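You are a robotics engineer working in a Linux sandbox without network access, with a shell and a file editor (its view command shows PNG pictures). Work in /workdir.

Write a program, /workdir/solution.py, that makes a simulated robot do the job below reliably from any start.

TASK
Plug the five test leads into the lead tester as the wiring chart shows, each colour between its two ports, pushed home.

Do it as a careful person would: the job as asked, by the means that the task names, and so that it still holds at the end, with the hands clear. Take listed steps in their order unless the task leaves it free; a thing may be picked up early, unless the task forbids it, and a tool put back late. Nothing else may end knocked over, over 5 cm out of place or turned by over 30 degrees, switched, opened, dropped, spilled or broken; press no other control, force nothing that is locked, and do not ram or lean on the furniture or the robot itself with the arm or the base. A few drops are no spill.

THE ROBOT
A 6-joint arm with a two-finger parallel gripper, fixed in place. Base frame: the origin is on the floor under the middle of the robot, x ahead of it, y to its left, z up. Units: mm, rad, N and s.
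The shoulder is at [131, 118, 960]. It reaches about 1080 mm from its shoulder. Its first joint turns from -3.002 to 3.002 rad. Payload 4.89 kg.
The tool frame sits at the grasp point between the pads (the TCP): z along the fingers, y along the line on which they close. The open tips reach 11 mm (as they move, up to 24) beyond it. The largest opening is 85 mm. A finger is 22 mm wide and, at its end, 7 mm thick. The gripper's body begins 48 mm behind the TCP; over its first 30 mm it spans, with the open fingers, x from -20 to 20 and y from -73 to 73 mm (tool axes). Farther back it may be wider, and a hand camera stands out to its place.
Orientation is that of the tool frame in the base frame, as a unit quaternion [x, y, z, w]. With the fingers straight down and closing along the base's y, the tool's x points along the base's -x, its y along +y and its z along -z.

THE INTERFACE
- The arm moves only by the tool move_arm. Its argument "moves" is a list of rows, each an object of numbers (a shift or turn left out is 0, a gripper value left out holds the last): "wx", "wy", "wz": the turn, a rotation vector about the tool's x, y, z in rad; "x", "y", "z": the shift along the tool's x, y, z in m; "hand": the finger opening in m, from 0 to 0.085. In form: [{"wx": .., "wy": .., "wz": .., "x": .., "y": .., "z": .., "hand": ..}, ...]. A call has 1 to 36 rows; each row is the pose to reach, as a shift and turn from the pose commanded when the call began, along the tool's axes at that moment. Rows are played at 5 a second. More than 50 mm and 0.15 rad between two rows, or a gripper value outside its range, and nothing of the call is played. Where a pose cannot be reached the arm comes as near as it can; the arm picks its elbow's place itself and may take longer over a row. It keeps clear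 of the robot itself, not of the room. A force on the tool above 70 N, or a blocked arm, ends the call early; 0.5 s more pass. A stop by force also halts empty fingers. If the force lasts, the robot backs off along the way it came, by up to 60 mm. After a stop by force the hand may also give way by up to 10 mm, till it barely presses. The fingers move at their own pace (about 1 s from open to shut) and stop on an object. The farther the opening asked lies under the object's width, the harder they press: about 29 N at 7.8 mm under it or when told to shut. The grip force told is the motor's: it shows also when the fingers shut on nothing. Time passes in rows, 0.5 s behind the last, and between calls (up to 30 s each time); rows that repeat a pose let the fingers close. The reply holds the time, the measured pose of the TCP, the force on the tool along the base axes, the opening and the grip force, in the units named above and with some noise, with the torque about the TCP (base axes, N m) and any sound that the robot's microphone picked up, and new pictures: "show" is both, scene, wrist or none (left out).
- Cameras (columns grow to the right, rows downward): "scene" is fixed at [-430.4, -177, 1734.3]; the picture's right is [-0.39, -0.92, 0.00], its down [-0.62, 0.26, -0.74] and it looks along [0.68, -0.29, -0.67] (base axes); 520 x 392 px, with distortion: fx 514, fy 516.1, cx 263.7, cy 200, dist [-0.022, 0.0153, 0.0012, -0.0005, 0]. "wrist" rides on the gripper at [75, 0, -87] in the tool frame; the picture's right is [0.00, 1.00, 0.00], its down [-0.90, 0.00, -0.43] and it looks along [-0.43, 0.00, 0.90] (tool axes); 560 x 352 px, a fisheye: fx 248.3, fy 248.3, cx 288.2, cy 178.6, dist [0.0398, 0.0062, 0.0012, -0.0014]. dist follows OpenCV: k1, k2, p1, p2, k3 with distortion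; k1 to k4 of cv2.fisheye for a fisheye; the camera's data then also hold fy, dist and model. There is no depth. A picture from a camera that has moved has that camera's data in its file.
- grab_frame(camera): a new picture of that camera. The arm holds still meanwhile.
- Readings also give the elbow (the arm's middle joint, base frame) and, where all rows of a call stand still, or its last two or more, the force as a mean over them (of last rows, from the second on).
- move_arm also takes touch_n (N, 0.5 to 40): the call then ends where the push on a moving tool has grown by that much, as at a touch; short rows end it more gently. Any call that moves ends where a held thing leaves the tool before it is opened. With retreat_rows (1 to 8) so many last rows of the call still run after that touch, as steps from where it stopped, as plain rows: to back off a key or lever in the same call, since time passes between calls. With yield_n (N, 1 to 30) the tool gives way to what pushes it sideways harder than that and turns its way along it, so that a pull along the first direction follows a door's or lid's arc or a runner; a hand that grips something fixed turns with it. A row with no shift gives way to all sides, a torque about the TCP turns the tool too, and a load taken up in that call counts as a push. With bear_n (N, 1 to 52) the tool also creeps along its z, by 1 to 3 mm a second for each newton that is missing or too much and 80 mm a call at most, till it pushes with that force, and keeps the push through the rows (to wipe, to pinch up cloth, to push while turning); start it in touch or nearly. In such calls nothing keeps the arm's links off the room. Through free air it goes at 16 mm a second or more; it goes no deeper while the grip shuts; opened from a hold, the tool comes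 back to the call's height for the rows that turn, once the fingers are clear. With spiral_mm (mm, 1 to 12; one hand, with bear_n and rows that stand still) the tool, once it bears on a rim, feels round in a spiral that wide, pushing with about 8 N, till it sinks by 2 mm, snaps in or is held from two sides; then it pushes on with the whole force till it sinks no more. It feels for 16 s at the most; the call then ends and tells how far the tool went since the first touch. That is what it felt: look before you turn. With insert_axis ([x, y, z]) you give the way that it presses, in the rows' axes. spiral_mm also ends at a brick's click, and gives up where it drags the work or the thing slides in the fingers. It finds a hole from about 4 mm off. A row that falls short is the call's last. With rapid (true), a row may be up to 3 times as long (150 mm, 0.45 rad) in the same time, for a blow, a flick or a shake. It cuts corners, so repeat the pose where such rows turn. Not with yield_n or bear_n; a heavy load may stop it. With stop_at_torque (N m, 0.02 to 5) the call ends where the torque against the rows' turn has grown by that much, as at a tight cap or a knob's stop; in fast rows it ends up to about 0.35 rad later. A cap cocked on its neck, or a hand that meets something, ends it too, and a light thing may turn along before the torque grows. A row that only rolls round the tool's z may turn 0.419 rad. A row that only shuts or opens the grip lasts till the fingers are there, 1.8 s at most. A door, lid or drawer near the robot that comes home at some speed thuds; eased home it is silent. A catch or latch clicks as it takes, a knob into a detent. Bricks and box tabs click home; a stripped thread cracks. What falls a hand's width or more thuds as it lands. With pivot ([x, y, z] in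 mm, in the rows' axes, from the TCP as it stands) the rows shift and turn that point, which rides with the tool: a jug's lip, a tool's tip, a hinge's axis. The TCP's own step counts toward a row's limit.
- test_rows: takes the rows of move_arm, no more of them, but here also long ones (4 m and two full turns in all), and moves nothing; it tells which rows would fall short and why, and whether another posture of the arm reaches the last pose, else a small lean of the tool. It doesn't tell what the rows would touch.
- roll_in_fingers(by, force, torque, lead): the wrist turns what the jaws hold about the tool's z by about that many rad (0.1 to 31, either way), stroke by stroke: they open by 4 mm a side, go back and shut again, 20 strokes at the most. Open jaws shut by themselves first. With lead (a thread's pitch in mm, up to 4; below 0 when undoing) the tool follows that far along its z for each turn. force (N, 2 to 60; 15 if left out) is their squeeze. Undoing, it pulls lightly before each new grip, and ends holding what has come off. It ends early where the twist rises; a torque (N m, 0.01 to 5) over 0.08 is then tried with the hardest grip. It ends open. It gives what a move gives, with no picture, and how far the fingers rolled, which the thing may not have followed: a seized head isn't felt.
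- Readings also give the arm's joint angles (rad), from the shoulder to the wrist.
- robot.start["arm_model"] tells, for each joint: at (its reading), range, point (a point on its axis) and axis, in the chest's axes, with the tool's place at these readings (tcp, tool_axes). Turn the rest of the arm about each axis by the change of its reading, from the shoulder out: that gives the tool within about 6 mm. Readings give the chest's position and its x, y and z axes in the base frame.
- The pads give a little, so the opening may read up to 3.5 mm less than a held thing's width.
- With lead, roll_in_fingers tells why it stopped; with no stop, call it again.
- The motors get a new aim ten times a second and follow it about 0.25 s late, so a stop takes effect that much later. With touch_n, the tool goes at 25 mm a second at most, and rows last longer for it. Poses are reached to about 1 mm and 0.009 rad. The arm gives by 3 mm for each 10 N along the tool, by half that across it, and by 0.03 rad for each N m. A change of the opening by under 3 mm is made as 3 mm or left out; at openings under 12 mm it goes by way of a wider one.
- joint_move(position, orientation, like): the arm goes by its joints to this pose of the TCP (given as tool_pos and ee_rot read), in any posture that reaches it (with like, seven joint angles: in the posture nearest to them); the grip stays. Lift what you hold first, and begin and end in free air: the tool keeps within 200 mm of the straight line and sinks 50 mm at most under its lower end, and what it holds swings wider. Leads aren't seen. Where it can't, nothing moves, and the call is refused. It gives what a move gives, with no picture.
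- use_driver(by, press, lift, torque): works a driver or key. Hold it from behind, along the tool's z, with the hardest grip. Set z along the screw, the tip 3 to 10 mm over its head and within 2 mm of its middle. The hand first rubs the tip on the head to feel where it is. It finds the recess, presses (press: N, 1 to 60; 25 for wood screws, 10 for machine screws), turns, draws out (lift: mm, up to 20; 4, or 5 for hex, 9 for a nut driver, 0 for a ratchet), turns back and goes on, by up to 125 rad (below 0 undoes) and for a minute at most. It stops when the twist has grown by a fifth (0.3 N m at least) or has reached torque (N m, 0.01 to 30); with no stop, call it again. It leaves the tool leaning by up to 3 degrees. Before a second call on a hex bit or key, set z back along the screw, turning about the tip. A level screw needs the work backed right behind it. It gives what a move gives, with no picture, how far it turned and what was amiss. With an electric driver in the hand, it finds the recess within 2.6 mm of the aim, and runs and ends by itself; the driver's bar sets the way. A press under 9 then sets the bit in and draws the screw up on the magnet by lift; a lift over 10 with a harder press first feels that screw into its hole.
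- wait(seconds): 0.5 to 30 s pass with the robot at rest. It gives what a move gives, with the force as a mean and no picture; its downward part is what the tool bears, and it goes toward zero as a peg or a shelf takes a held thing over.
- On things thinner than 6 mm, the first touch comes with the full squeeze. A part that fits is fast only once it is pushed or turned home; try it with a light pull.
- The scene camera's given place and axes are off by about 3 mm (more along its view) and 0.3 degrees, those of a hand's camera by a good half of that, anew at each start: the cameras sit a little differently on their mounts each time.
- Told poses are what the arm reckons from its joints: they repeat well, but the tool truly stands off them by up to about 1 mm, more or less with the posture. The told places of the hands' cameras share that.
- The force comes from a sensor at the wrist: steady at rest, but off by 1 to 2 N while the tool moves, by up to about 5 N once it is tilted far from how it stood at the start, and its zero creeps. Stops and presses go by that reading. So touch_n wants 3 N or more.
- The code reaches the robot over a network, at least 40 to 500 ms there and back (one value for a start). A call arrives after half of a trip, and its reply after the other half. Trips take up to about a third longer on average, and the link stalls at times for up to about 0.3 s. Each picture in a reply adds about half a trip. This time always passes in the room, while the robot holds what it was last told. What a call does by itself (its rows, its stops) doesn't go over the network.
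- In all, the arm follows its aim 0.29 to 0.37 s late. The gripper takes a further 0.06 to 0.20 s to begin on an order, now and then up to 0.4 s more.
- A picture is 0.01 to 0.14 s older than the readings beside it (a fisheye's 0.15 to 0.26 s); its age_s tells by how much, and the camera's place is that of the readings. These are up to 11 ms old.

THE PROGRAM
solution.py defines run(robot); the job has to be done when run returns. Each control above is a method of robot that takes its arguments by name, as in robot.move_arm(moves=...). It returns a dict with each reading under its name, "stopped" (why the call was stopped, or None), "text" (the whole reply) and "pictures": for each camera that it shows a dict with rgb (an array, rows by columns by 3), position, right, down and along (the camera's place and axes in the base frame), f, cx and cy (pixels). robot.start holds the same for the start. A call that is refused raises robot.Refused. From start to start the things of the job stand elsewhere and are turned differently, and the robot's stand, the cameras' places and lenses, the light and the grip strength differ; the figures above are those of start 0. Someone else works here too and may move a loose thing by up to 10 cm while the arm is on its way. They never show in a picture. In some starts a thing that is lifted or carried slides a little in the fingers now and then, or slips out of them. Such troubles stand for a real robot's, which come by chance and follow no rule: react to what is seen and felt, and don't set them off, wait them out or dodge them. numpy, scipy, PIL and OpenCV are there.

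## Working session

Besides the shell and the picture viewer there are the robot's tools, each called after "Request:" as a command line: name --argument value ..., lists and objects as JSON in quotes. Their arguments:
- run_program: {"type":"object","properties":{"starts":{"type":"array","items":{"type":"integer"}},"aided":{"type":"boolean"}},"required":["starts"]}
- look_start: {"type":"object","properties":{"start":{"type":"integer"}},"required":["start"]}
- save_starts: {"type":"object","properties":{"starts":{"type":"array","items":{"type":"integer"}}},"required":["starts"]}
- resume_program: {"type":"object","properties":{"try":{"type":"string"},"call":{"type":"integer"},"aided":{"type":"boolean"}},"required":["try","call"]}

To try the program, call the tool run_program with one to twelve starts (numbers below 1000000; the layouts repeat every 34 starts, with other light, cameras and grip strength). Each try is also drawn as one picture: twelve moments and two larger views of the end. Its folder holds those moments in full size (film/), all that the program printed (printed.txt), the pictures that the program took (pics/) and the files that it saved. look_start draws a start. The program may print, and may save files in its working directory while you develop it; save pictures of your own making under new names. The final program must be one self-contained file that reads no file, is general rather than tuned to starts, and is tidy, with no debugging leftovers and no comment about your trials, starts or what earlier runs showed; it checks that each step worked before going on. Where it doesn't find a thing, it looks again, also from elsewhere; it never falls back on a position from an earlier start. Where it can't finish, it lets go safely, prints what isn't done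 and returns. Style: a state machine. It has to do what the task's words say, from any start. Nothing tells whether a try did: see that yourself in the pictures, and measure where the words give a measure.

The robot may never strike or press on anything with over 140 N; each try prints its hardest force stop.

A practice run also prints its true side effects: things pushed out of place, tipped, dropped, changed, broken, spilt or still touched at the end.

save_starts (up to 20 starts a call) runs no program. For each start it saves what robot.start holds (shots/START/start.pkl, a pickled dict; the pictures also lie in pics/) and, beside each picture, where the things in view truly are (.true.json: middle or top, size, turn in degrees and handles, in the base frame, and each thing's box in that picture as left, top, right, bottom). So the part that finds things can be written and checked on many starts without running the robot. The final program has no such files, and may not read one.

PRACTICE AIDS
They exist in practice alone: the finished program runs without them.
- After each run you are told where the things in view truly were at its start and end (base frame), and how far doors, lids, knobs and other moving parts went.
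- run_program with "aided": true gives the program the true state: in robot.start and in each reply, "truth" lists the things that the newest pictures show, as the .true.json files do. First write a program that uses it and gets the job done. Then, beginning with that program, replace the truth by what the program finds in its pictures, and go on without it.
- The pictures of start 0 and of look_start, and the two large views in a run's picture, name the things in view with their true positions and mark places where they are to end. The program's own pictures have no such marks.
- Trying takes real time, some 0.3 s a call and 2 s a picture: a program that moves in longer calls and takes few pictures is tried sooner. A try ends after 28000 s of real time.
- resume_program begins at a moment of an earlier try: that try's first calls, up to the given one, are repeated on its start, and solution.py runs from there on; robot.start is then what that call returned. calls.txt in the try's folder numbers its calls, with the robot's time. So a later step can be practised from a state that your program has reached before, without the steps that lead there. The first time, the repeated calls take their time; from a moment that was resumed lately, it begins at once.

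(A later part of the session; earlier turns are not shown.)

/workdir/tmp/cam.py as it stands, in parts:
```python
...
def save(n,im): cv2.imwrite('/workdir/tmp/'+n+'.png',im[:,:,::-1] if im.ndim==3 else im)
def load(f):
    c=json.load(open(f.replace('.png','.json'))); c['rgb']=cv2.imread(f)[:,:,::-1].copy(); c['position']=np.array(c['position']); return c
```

View /workdir/tmp/a.png

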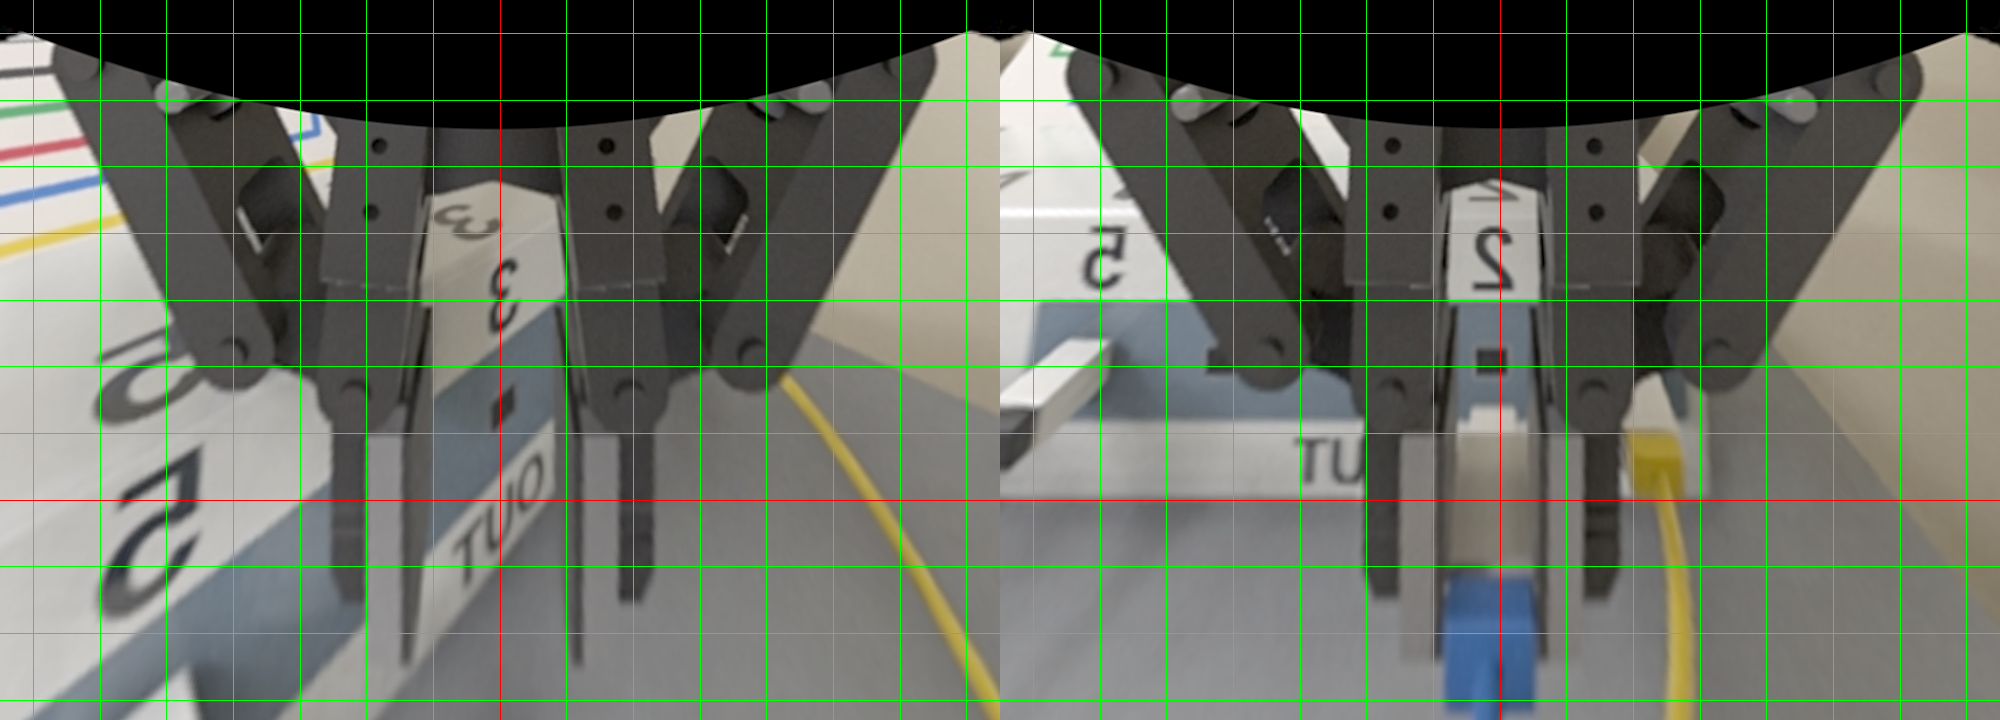

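Request:
run_program --starts '[3,8,17,21,26,31]' --aided true

```text
start 3: the program ran to its end; ended at 20 s after 6 calls; force stops 0; side effects: none; picture: runs/008_start3/film.png
truly, at the start (base frame, mm): yellow test lead middle [420.0, -479.0, 744.0]; yellow lead plug middle [485.0, -568.0, 746.0], turned -160.0 degrees; yellow lead plug middle [457.0, -604.0, 746.0], turned -159.0 degrees; blue test lead middle [609.0, -445.0, 743.0]; blue lead plug middle [641.0, -563.0, 746.0], turned -176.0 degrees; blue lead plug middle [595.0, -566.0, 746.0], turned -176.0 degrees; red test lead middle [316.0, -441.0, 757.0]; red lead plug middle [271.0, -548.0, 747.0], turned 41.0 degrees; red lead plug middle [234.0, -531.0, 747.0], turned -121.0 degrees; green test lead middle [365.0, -492.0, 743.0]; green lead plug middle [372.0, -613.0, 746.0], turned 179.0 degrees; green lead plug middle [330.0, -608.0, 746.0], turned 173.0 degrees; black test lead middle [189.0, -447.0, 743.0]; black lead plug middle [154.0, -564.0, 746.0], turned 153.0 degrees; black lead plug middle [113.0, -542.0, 746.0], turned 153.0 degrees; red lock tub middle [10.0, -452.0, 751.0], turned 180.0 degrees
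truly, at the end (base frame, mm): yellow test lead middle [420.0, -479.0, 744.0]; yellow lead plug middle [485.0, -568.0, 746.0], turned -160.0 degrees; yellow lead plug middle [457.0, -604.0, 746.0], turned -159.0 degrees; blue test lead middle [609.0, -445.0, 743.0]; blue lead plug middle [595.0, -566.0, 746.0], turned -176.0 degrees; red test lead middle [316.0, -441.0, 757.0]; red lead plug middle [271.0, -548.0, 747.0], turned 41.0 degrees; red lead plug middle [234.0, -531.0, 747.0], turned -121.0 degrees; green test lead middle [365.0, -492.0, 743.0]; green lead plug middle [372.0, -613.0, 746.0], turned 179.0 degrees; green lead plug middle [330.0, -608.0, 746.0], turned 173.0 degrees; black test lead middle [189.0, -447.0, 743.0]; black lead plug middle [154.0, -564.0, 746.0], turned 153.0 degrees; black lead plug middle [113.0, -542.0, 746.0], turned 153.0 degrees; wire spool middle [-20.0, -607.0, 751.0], turned 0.0 degrees; red lock tub middle [10.0, -452.0, 751.0], turned 180.0 degrees
O [ 380. -635.  780.]
GO [ 380. -405. 1000.] t: 9.3 | tool_pos: [379.8, -404.8, 1000.1] | ee_rot: [0.659, 0.656, -0.26, 0.26] | force: [-1.1, -1.0, 1.0] | mean force: [-1.02, -0.82, 1.29] | torque: [0.18, -0.12, 0.08] | gripper_width: 85.3 | gripper_force: 0.2 STOP: None
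   pic 0
GO [ 380. -575.  890.] t: 11.5 | tool_pos: [379.4, -575.1, 889.5] | ee_rot: [0.701, 0.698, -0.105, 0.104] | force: [-0.2, -0.3, -0.2] | mean force: [-0.12, -0.79, -0.4] | torque: [0.02, -0.03, 0.0] | gripper_width: 85.3 | gripper_force: 0.1 STOP: None
   pic 1
GO [ 530. -565.  905.] t: 13.5 | tool_pos: [530.0, -564.6, 904.6] | ee_rot: [0.708, 0.707, -0.001, 0.001] | force: [-0.3, 0.6, -0.5] | mean force: [0.25, 0.5, -0.04] | torque: [-0.09, -0.04, 0.0] | gripper_width: 85.3 | gripper_force: 0.2 STOP: None
   pic 2
GO [ 380. -565.  905.] t: 15.6 | tool_pos: [380.1, -565.1, 905.1] | ee_rot: [0.708, 0.706, -0.001, 0.001] | force: [0.1, 0.1, -0.3] | mean force: [-0.87, 0.26, -0.34] | torque: [0.0, -0.01, -0.01] | gripper_width: 85.3 | gripper_force: 0.1 STOP: None
   pic 3
GO [ 230. -565.  905.] t: 17.6 | tool_pos: [229.7, -564.7, 904.6] | ee_rot: [0.708, 0.706, -0.001, 0.001] | force: [-0.3, -0.7, 0.1] | mean force: [-0.48, -0.13, -0.02] | torque: [0.1, -0.04, 0.0] | gripper_width: 85.3 | gripper_force: 0.1 STOP: None
   pic 4
GO [ 260. -590.  810.] t: 19.4 | tool_pos: [259.9, -589.8, 809.9] | ee_rot: [0.705, 0.702, -0.07, 0.069] | force: [-1.1, 0.6, 0.5] | mean force: [-0.65, -0.63, 0.63] | torque: [-0.1, -0.15, 0.02] | gripper_width: 14.5 | gripper_force: 0.2 STOP: None
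   pic 5

start 8: the program ran to its end; ended at 21 s after 6 calls; force stops 0; side effects: none; picture: runs/008_start8/film.png
truly, at the start (base frame, mm): yellow test lead middle [611.0, -449.0, 743.0]; yellow lead plug middle [586.0, -569.0, 746.0], turned 157.0 degrees; yellow lead plug middle [544.0, -551.0, 746.0], turned 157.0 degrees; blue test lead middle [712.0, -506.0, 743.0]; blue lead plug middle [687.0, -625.0, 746.0], turned 157.0 degrees; blue lead plug middle [644.0, -607.0, 746.0], turned 157.0 degrees; red test lead middle [425.0, -544.0, 746.0]; red lead plug middle [399.0, -661.0, 746.0], turned 156.0 degrees; red lead plug middle [357.0, -642.0, 746.0], turned 156.0 degrees; green test lead middle [455.0, -458.0, 743.0]; green lead plug middle [475.0, -571.0, 746.0], turned -169.0 degrees; green lead plug middle [430.0, -580.0, 746.0], turned -169.0 degrees; black test lead middle [408.0, -398.0, 742.0]; black lead plug middle [422.0, -519.0, 746.0], turned 176.0 degrees; black lead plug middle [376.0, -515.0, 746.0], turned 176.0 degrees; red lock tub middle [110.0, -502.0, 751.0], turned 180.0 degrees
truly, at the end (base frame, mm): yellow test lead middle [611.0, -449.0, 743.0]; yellow lead plug middle [586.0, -569.0, 746.0], turned 157.0 degrees; yellow lead plug middle [544.0, -551.0, 746.0], turned 157.0 degrees; blue test lead middle [712.0, -506.0, 743.0]; blue lead plug middle [687.0, -625.0, 746.0], turned 157.0 degrees; blue lead plug middle [644.0, -607.0, 746.0], turned 157.0 degrees; red test lead middle [425.0, -544.0, 746.0]; red lead plug middle [399.0, -661.0, 746.0], turned 156.0 degrees; red lead plug middle [357.0, -642.0, 746.0], turned 156.0 degrees; green test lead middle [455.0, -458.0, 743.0];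 green lead plug middle [475.0, -571.0, 746.0], turned -169.0 degrees; green lead plug middle [430.0, -580.0, 746.0], turned -169.0 degrees; black test lead middle [408.0, -398.0, 742.0]; black lead plug middle [422.0, -519.0, 746.0], turned 176.0 degrees; black lead plug middle [376.0, -515.0, 746.0], turned 176.0 degrees; wire spool middle [80.0, -657.0, 751.0], turned 0.0 degrees
O [ 480. -685.  780.]
GO [ 480. -455. 1000.] t: 9.3 | tool_pos: [479.8, -454.8, 1000.0] | ee_rot: [0.657, 0.658, -0.26, 0.26] | force: [-0.3, 0.1, -0.3] | mean force: [-0.32, -0.19, -0.32] | torque: [-0.04, -0.04, 0.02] | gripper_width: 85.3 | gripper_force: 0.2 STOP: None
   pic 0
GO [ 480. -625.  890.] t: 11.9 | tool_pos: [479.7, -625.4, 890.0] | ee_rot: [0.699, 0.699, -0.106, 0.105] | force: [-0.3, -0.2, 0.4] | mean force: [0.04, -0.84, -0.3] | torque: [0.04, -0.05, 0.01] | gripper_width: 85.3 | gripper_force: 0.0 STOP: None
   pic 1
GO [ 630. -615.  905.] t: 14.2 | tool_pos: [629.8, -614.4, 905.5] | ee_rot: [0.708, 0.707, -0.001, -0.001] | force: [-0.1, -0.1, 0.4] | mean force: [0.33, 0.13, 0.36] | torque: [0.01, -0.03, -0.01] | gripper_width: 85.3 | gripper_force: 0.1 STOP: None
   pic 2
GO [ 480. -615.  905.] t: 16.5 | tool_pos: [480.0, -615.4, 905.5] | ee_rot: [0.708, 0.707, 0.0, 0.0] | force: [0.2, 0.0, 0.1] | mean force: [-0.11, -0.19, -0.13] | torque: [0.0, 0.03, 0.0] | gripper_width: 85.3 | gripper_force: 0.1 STOP: None
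   pic 3
GO [ 330. -615.  905.] t: 18.8 | tool_pos: [330.4, -615.1, 905.5] | ee_rot: [0.708, 0.707, -0.001, -0.001] | force: [0.4, -0.1, 0.1] | mean force: [-0.24, -0.06, 0.18] | torque: [0.02, 0.05, -0.01] | gripper_width: 85.3 | gripper_force: 0.1 STOP: None
   pic 4
GO [ 360. -640.  810.] t: 20.9 | tool_pos: [360.4, -640.0, 810.3] | ee_rot: [0.704, 0.703, -0.072, 0.069] | force: [0.1, -0.1, 0.4] | mean force: [0.22, -0.67, 0.37] | torque: [0.02, 0.01, 0.0] | gripper_width: 15.0 | gripper_force: 0.1 STOP: None
   pic 5

start 17: the program ran to its end; ended at 22 s after 6 calls; force stops 0; side effects: none; picture: runs/008_start17/film.png
truly, at the start (base frame, mm): yellow test lead middle [559.0, -585.0, 743.0]; yellow lead plug middle [530.0, -704.0, 746.0], turned 156.0 degrees; yellow lead plug middle [489.0, -684.0, 746.0], turned 158.0 degrees; blue test lead middle [594.0, -510.0, 744.0]; blue lead plug middle [669.0, -608.0, 746.0], turned -152.0 degrees; blue lead plug middle [628.0, -626.0, 746.0], turned -154.0 degrees; red test lead middle [249.0, -589.0, 745.0]; red lead plug middle [346.0, -654.0, 746.0], turned -141.0 degrees; red lead plug middle [305.0, -705.0, 746.0], turned -149.0 degrees; green test lead middle [387.0, -557.0, 743.0]; green lead plug middle [438.0, -668.0, 746.0], turned -166.0 degrees; green lead plug middle [394.0, -679.0, 746.0], turned -166.0 degrees; black test lead middle [241.0, -572.0, 743.0]; black lead plug middle [236.0, -693.0, 747.0], turned 169.0 degrees; black lead plug middle [193.0, -683.0, 746.0], turned 173.0 degrees
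truly, at the end (base frame, mm): yellow test lead middle [559.0, -585.0, 743.0]; yellow lead plug middle [530.0, -704.0, 746.0], turned 156.0 degrees; yellow lead plug middle [489.0, -684.0, 746.0], turned 158.0 degrees; blue test lead middle [594.0, -510.0, 744.0]; blue lead plug middle [669.0, -608.0, 746.0], turned -152.0 degrees; blue lead plug middle [628.0, -626.0, 746.0], turned -154.0 degrees; red test lead middle [249.0, -589.0, 745.0]; red lead plug middle [346.0, -654.0, 746.0], turned -141.0 degrees; red lead plug middle [305.0, -705.0, 746.0], turned -149.0 degrees; green test lead middle [387.0, -557.0, 743.0]; green lead plug middle [438.0, -668.0, 746.0], turned -166.0 degrees; green lead plug middle [394.0, -679.0, 746.0], turned -166.0 degrees; black test lead middle [241.0, -572.0, 743.0]; black lead plug middle [236.0, -693.0, 747.0], turned 169.0 degrees; black lead plug middle [193.0, -683.0, 746.0], turned 173.0 degrees; wiring chart middle [427.0, -937.0, 873.0], turned -179.0 degrees
O [ 425. -735.  780.]
GO [ 425. -505. 1000.] t: 9.7 | tool_pos: [425.0, -504.8, 999.4] | ee_rot: [0.658, 0.659, -0.257, 0.26] | force: [-0.9, 0.2, 0.7] | mean force: [-0.98, -0.6, 0.85] | torque: [0.02, -0.11, 0.07] | gripper_width: 85.2 | gripper_force: 0.0 STOP: None
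   pic 0
GO [ 425. -675.  890.] t: 12.3 | tool_pos: [425.5, -674.6, 889.3] | ee_rot: [0.7, 0.698, -0.107, 0.104] | force: [-0.7, -0.4, -0.2] | mean force: [-0.14, -0.9, -0.43] | torque: [0.03, -0.13, 0.03] | gripper_width: 85.2 | gripper_force: 0.0 STOP: None
   pic 1
GO [ 575. -665.  905.] t: 14.7 | tool_pos: [575.4, -663.8, 904.7] | ee_rot: [0.708, 0.706, -0.001, -0.002] | force: [-0.3, 0.3, -1.1] | mean force: [0.24, 0.58, -0.09] | torque: [-0.06, -0.08, 0.01] | gripper_width: 85.2 | gripper_force: 0.0 STOP: None
   pic 2
GO [ 425. -665.  905.] t: 17.0 | tool_pos: [425.3, -664.5, 904.6] | ee_rot: [0.708, 0.706, 0.0, -0.001] | force: [0.4, -0.5, -0.2] | mean force: [-0.13, -0.37, -0.69] | torque: [0.08, 0.04, 0.01] | gripper_width: 85.2 | gripper_force: 0.0 STOP: None
   pic 3
GO [ 275. -665.  905.] t: 19.3 | tool_pos: [274.9, -664.4, 904.8] | ee_rot: [0.708, 0.706, 0.0, -0.001] | force: [0.0, 0.5, -0.3] | mean force: [-0.35, 0.17, -0.1] | torque: [-0.05, -0.02, 0.01] | gripper_width: 85.2 | gripper_force: 0.1 STOP: None
   pic 4
GO [ 305. -690.  810.] t: 21.4 | tool_pos: [305.1, -689.4, 809.9] | ee_rot: [0.703, 0.704, -0.07, 0.07] | force: [-0.6, -0.2, 0.1] | mean force: [-0.21, -0.59, -0.16] | torque: [0.03, -0.11, 0.01] | gripper_width: 14.9 | gripper_force: 0.0 STOP: None
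   pic 5

start 21: the program ran to its end; ended at 21 s after 6 calls; force stops 0; side effects: none; picture: runs/008_start21/film.png
truly, at the start (base frame, mm): yellow test lead middle [571.0, -382.0, 743.0]; yellow lead plug middle [652.0, -474.0, 746.0], turned -149.0 degrees; yellow lead plug middle [612.0, -497.0, 746.0], turned -149.0 degrees; blue test lead middle [693.0, -414.0, 743.0]; blue lead plug middle [737.0, -528.0, 746.0], turned -170.0 degrees; blue lead plug middle [692.0, -536.0, 746.0], turned -170.0 degrees; red test lead middle [451.0, -418.0, 745.0]; red lead plug middle [416.0, -534.0, 747.0], turned 158.0 degrees; red lead plug middle [401.0, -523.0, 746.0], turned 162.0 degrees; green test lead middle [453.0, -432.0, 744.0]; green lead plug middle [547.0, -515.0, 746.0], turned -144.0 degrees; green lead plug middle [504.0, -539.0, 746.0], turned -139.0 degrees; black test lead middle [337.0, -329.0, 743.0]; black lead plug middle [343.0, -451.0, 746.0], turned 172.0 degrees; black lead plug middle [298.0, -445.0, 746.0], turned 172.0 degrees; red lock tub middle [160.0, -402.0, 751.0], turned 180.0 degrees
truly, at the end (base frame, mm): yellow test lead middle [571.0, -382.0, 743.0]; yellow lead plug middle [652.0, -474.0, 746.0], turned -149.0 degrees; yellow lead plug middle [612.0, -497.0, 746.0], turned -149.0 degrees; blue test lead middle [693.0, -414.0, 743.0]; blue lead plug middle [737.0, -528.0, 746.0], turned -170.0 degrees; blue lead plug middle [692.0, -536.0, 746.0], turned -170.0 degrees; red test lead middle [451.0, -418.0, 745.0]; red lead plug middle [416.0, -534.0, 747.0], turned 158.0 degrees; red lead plug middle [401.0, -523.0, 746.0], turned 162.0 degrees; green test lead middle [453.0, -432.0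, 744.0]; green lead plug middle [547.0, -515.0, 746.0], turned -144.0 degrees; green lead plug middle [504.0, -539.0, 746.0], turned -139.0 degrees; black test lead middle [337.0, -329.0, 743.0]; black lead plug middle [343.0, -451.0, 746.0], turned 172.0 degrees; black lead plug middle [298.0, -445.0, 746.0], turned 172.0 degrees; wire spool middle [130.0, -557.0, 751.0], turned 0.0 degrees
O [ 530. -580.  780.]
GO [ 530. -350. 1000.] t: 9.8 | tool_pos: [529.8, -349.6, 999.2] | ee_rot: [0.657, 0.659, -0.259, 0.259] | force: [-1.7, 2.1, 2.1] | mean force: [-1.04, 1.81, 2.09] | torque: [0.0, -0.19, 0.19] | gripper_width: 85.3 | gripper_force: 0.1 STOP: None
   pic 0
GO [ 530. -520.  890.] t: 12.2 | tool_pos: [530.0, -520.2, 889.6] | ee_rot: [0.698, 0.7, -0.105, 0.105] | force: [-0.5, 0.9, 0.9] | mean force: [-0.09, 0.25, 0.46] | torque: [-0.07, -0.05, 0.04] | gripper_width: 85.3 | gripper_force: 0.1 STOP: None
   pic 1
GO [ 680. -510.  905.] t: 14.4 | tool_pos: [679.7, -509.6, 905.4] | ee_rot: [0.706, 0.708, -0.001, -0.001] | force: [-0.2, -0.1, 0.1] | mean force: [0.48, 0.19, 0.24] | torque: [0.03, -0.02, 0.0] | gripper_width: 85.3 | gripper_force: 0.2 STOP: None
   pic 2
GO [ 530. -510.  905.] t: 16.6 | tool_pos: [529.9, -510.0, 904.9] | ee_rot: [0.706, 0.708, -0.001, -0.001] | force: [-0.3, -0.4, -0.1] | mean force: [-0.52, -0.13, -0.17] | torque: [0.06, -0.03, 0.0] | gripper_width: 85.3 | gripper_force: 0.1 STOP: None
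   pic 3
GO [ 380. -510.  905.] t: 18.8 | tool_pos: [380.0, -510.2, 905.1] | ee_rot: [0.706, 0.708, -0.001, -0.001] | force: [0.1, -0.2, 0.0] | mean force: [-0.7, 0.0, -0.07] | torque: [0.03, 0.01, 0.0] | gripper_width: 85.3 | gripper_force: 0.0 STOP: None
   pic 4
GO [ 410. -535.  810.] t: 20.8 | tool_pos: [410.5, -535.5, 809.8] | ee_rot: [0.703, 0.704, -0.071, 0.072] | force: [-0.5, 0.5, 0.7] | mean force: [-0.21, -0.4, 0.49] | torque: [-0.05, -0.07, 0.02] | gripper_width: 15.1 | gripper_force: 0.0 STOP: None
   pic 5

start 26: the program ran to its end; ended at 20 s after 6 calls; force stops 0; side effects: none; picture: runs/008_start26/film.png
truly, at the start (base frame, mm): yellow test lead middle [531.0, -530.0, 743.0]; yellow lead plug middle [544.0, -651.0, 746.0], turned 175.0 degrees; yellow lead plug middle [498.0, -649.0, 746.0], turned 175.0 degrees; blue test lead middle [526.0, -419.0, 743.0]; blue lead plug middle [615.0, -503.0, 746.0], turned -145.0 degrees; blue lead plug middle [577.0, -528.0, 746.0], turned -144.0 degrees; red test lead middle [379.0, -421.0, 743.0]; red lead plug middle [423.0, -540.0, 746.0], turned -166.0 degrees; red lead plug middle [377.0, -537.0, 746.0], turned -171.0 degrees; green test lead middle [422.0, -507.0, 743.0]; green lead plug middle [448.0, -627.0, 746.0], turned -178.0 degrees; green lead plug middle [403.0, -626.0, 746.0], turned -178.0 degrees; black test lead middle [210.0, -536.0, 743.0]; black lead plug middle [257.0, -648.0, 746.0], turned -168.0 degrees; black lead plug middle [212.0, -658.0, 746.0], turned -168.0 degrees; housing carton middle [-5.0, -572.0, 751.0], turned -96.0 degrees
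truly, at the end (base frame, mm): yellow test lead middle [531.0, -530.0, 743.0]; yellow lead plug middle [544.0, -651.0, 746.0], turned 175.0 degrees; yellow lead plug middle [498.0, -649.0, 746.0], turned 175.0 degrees; blue test lead middle [526.0, -419.0, 743.0]; blue lead plug middle [615.0, -503.0, 746.0], turned -145.0 degrees; blue lead plug middle [577.0, -528.0, 746.0], turned -144.0 degrees; red test lead middle [379.0, -421.0, 743.0]; red lead plug middle [423.0, -540.0, 746.0], turned -166.0 degrees; red lead plug middle [377.0, -537.0, 746.0], turned -171.0 degrees; green test lead middle [422.0, -507.0, 743.0]; green lead plug middle [448.0, -627.0, 746.0], turned -178.0 degrees; green lead plug middle [403.0, -626.0, 746.0], turned -178.0 degrees; black test lead middle [210.0, -536.0, 743.0]; black lead plug middle [257.0, -648.0, 746.0], turned -168.0 degrees; black lead plug middle [212.0, -658.0, 746.0], turned -168.0 degrees; wire spool middle [30.0, -657.0, 751.0], turned 0.0 degrees
O [ 425. -690.  780.]
GO [ 425. -460. 1000.] t: 9.7 | tool_pos: [425.1, -460.1, 999.7] | ee_rot: [0.657, 0.659, -0.26, 0.258] | force: [0.5, 1.4, -1.3] | mean force: [0.83, 1.33, -0.91] | torque: [-0.37, 0.07, -0.1] | gripper_width: 85.1 | gripper_force: 0.1 STOP: None
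   pic 0
GO [ 425. -630.  890.] t: 12.0 | tool_pos: [425.1, -630.6, 890.1] | ee_rot: [0.699, 0.699, -0.108, 0.105] | force: [0.5, 1.2, -0.2] | mean force: [0.66, 0.56, -0.52] | torque: [-0.22, 0.07, -0.03] | gripper_width: 85.1 | gripper_force: 0.0 STOP: None
   pic 1
GO [ 575. -620.  905.] t: 14.1 | tool_pos: [574.8, -620.2, 905.2] | ee_rot: [0.708, 0.706, -0.003, 0.001] | force: [-0.2, 0.5, 0.0] | mean force: [0.33, 0.87, -0.06] | torque: [-0.07, -0.04, 0.0] | gripper_width: 85.1 | gripper_force: 0.0 STOP: None
   pic 2
GO [ 425. -620.  905.] t: 16.2 | tool_pos: [425.2, -620.4, 905.5] | ee_rot: [0.708, 0.706, 0.0, -0.001] | force: [0.2, 0.5, -0.6] | mean force: [-0.32, 0.4, -0.48] | torque: [-0.04, 0.02, 0.01] | gripper_width: 85.1 | gripper_force: 0.0 STOP: None
   pic 3
GO [ 275. -620.  905.] t: 18.3 | tool_pos: [274.8, -620.1, 905.1] | ee_rot: [0.708, 0.706, 0.0, -0.001] | force: [0.2, 0.4, -0.3] | mean force: [-0.31, 0.66, -0.41] | torque: [-0.05, 0.03, 0.0] | gripper_width: 85.1 | gripper_force: 0.0 STOP: None
   pic 4
GO [ 305. -645.  810.] t: 20.2 | tool_pos: [305.0, -645.2, 809.8] | ee_rot: [0.705, 0.702, -0.071, 0.072] | force: [-0.2, 1.1, -0.2] | mean force: [0.07, 0.4, -0.26] | torque: [-0.18, -0.02, -0.01] | gripper_width: 15.2 | gripper_force: 0.0 STOP: None
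   pic 5

start 31: the program ran to its end; ended at 20 s after 6 calls; force stops 0; side effects: none; picture: runs/008_start31/film.png
truly, at the start (base frame, mm): yellow test lead middle [537.0, -451.0, 745.0]; yellow lead plug middle [587.0, -562.0, 746.0], turned -167.0 degrees; yellow lead plug middle [543.0, -573.0, 746.0], turned -166.0 degrees; blue test lead middle [639.0, -351.0, 742.0]; blue lead plug middle [675.0, -467.0, 746.0], turned -174.0 degrees; blue lead plug middle [629.0, -472.0, 746.0], turned -174.0 degrees; red test lead middle [403.0, -385.0, 743.0]; red lead plug middle [432.0, -504.0, 746.0], turned -177.0 degrees; red lead plug middle [386.0, -506.0, 746.0], turned -177.0 degrees; green test lead middle [512.0, -487.0, 743.0]; green lead plug middle [477.0, -604.0, 746.0], turned 152.0 degrees; green lead plug middle [437.0, -582.0, 746.0], turned 152.0 degrees; black test lead middle [257.0, -470.0, 743.0]; black lead plug middle [283.0, -589.0, 746.0], turned -179.0 degrees; black lead plug middle [237.0, -590.0, 746.0], turned -179.0 degrees; red lock tub middle [110.0, -452.0, 751.0], turned 180.0 degrees
truly, at the end (base frame, mm): yellow test lead middle [537.0, -451.0, 745.0]; yellow lead plug middle [587.0, -562.0, 746.0], turned -167.0 degrees; yellow lead plug middle [543.0, -573.0, 746.0], turned -166.0 degrees; blue test lead middle [639.0, -351.0, 742.0]; blue lead plug middle [675.0, -467.0, 746.0], turned -174.0 degrees; blue lead plug middle [629.0, -472.0, 746.0], turned -174.0 degrees; red test lead middle [403.0, -385.0, 743.0]; red lead plug middle [432.0, -504.0, 746.0], turned -177.0 degrees; red lead plug middle [386.0, -506.0, 746.0], turned -177.0 degrees; green test lead middle [512.0, -487.0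, 743.0]; green lead plug middle [477.0, -604.0, 746.0], turned 152.0 degrees; green lead plug middle [437.0, -582.0, 746.0], turned 152.0 degrees; black test lead middle [257.0, -470.0, 743.0]; black lead plug middle [283.0, -589.0, 746.0], turned -179.0 degrees; black lead plug middle [237.0, -590.0, 746.0], turned -179.0 degrees; wiring chart middle [428.0, -847.0, 873.0], turned 175.0 degrees
O [ 470. -640.  780.]
GO [ 470. -410. 1000.] t: 9.5 | tool_pos: [470.4, -409.7, 1000.0] | ee_rot: [0.658, 0.658, -0.259, 0.259] | force: [2.2, -0.4, 0.8] | mean force: [2.41, -0.4, 0.97] | torque: [0.11, 0.2, -0.21] | gripper_width: 85.3 | gripper_force: 0.0 STOP: None
   pic 0
GO [ 470. -580.  890.] t: 11.8 | tool_pos: [469.8, -580.4, 889.8] | ee_rot: [0.7, 0.698, -0.105, 0.105] | force: [1.9, -0.3, 0.5] | mean force: [1.61, -1.01, -0.13] | torque: [0.09, 0.29, -0.09] | gripper_width: 85.3 | gripper_force: 0.0 STOP: None
   pic 1
GO [ 620. -570.  905.] t: 13.8 | tool_pos: [619.9, -570.1, 905.1] | ee_rot: [0.708, 0.707, -0.002, 0.001] | force: [-0.1, -0.2, -0.3] | mean force: [0.11, -0.19, -0.24] | torque: [0.03, -0.01, 0.01] | gripper_width: 85.3 | gripper_force: 0.0 STOP: None
   pic 2
GO [ 470. -570.  905.] t: 15.8 | tool_pos: [470.3, -570.2, 905.2] | ee_rot: [0.708, 0.707, -0.002, 0.001] | force: [-0.4, -1.0, -0.5] | mean force: [-0.69, -0.71, -0.52] | torque: [0.15, -0.06, 0.01] | gripper_width: 85.3 | gripper_force: 0.1 STOP: None
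   pic 3
GO [ 320. -570.  905.] t: 17.8 | tool_pos: [319.7, -570.5, 905.2] | ee_rot: [0.708, 0.707, -0.002, 0.001] | force: [-0.4, -0.4, -0.2] | mean force: [-0.77, -0.37, -0.32] | torque: [0.05, -0.03, 0.0] | gripper_width: 85.3 | gripper_force: 0.0 STOP: None
   pic 4
GO [ 350. -595.  810.] t: 19.6 | tool_pos: [349.8, -595.6, 810.5] | ee_rot: [0.705, 0.703, -0.068, 0.071] | force: [0.8, -0.8, -0.2] | mean force: [0.97, -1.19, -0.2] | torque: [0.09, 0.13, -0.02] | gripper_width: 15.3 | gripper_force: 0.0 STOP: None
   pic 5
```

```bash
cd /workdir/tmp; python3 - <<'E'
from cam import *
rows=[]
for s in (3,8,17,21,26,31):
    rows.append(np.hstack([pickle.load(open(f'../runs/008_start{s}/r{i}.pkl','rb'))['pictures']['wrist']['rgb'] for i in (0,1,2,4)]))
save('a',np.vstack(rows))
E
```

```text
(no output)
```

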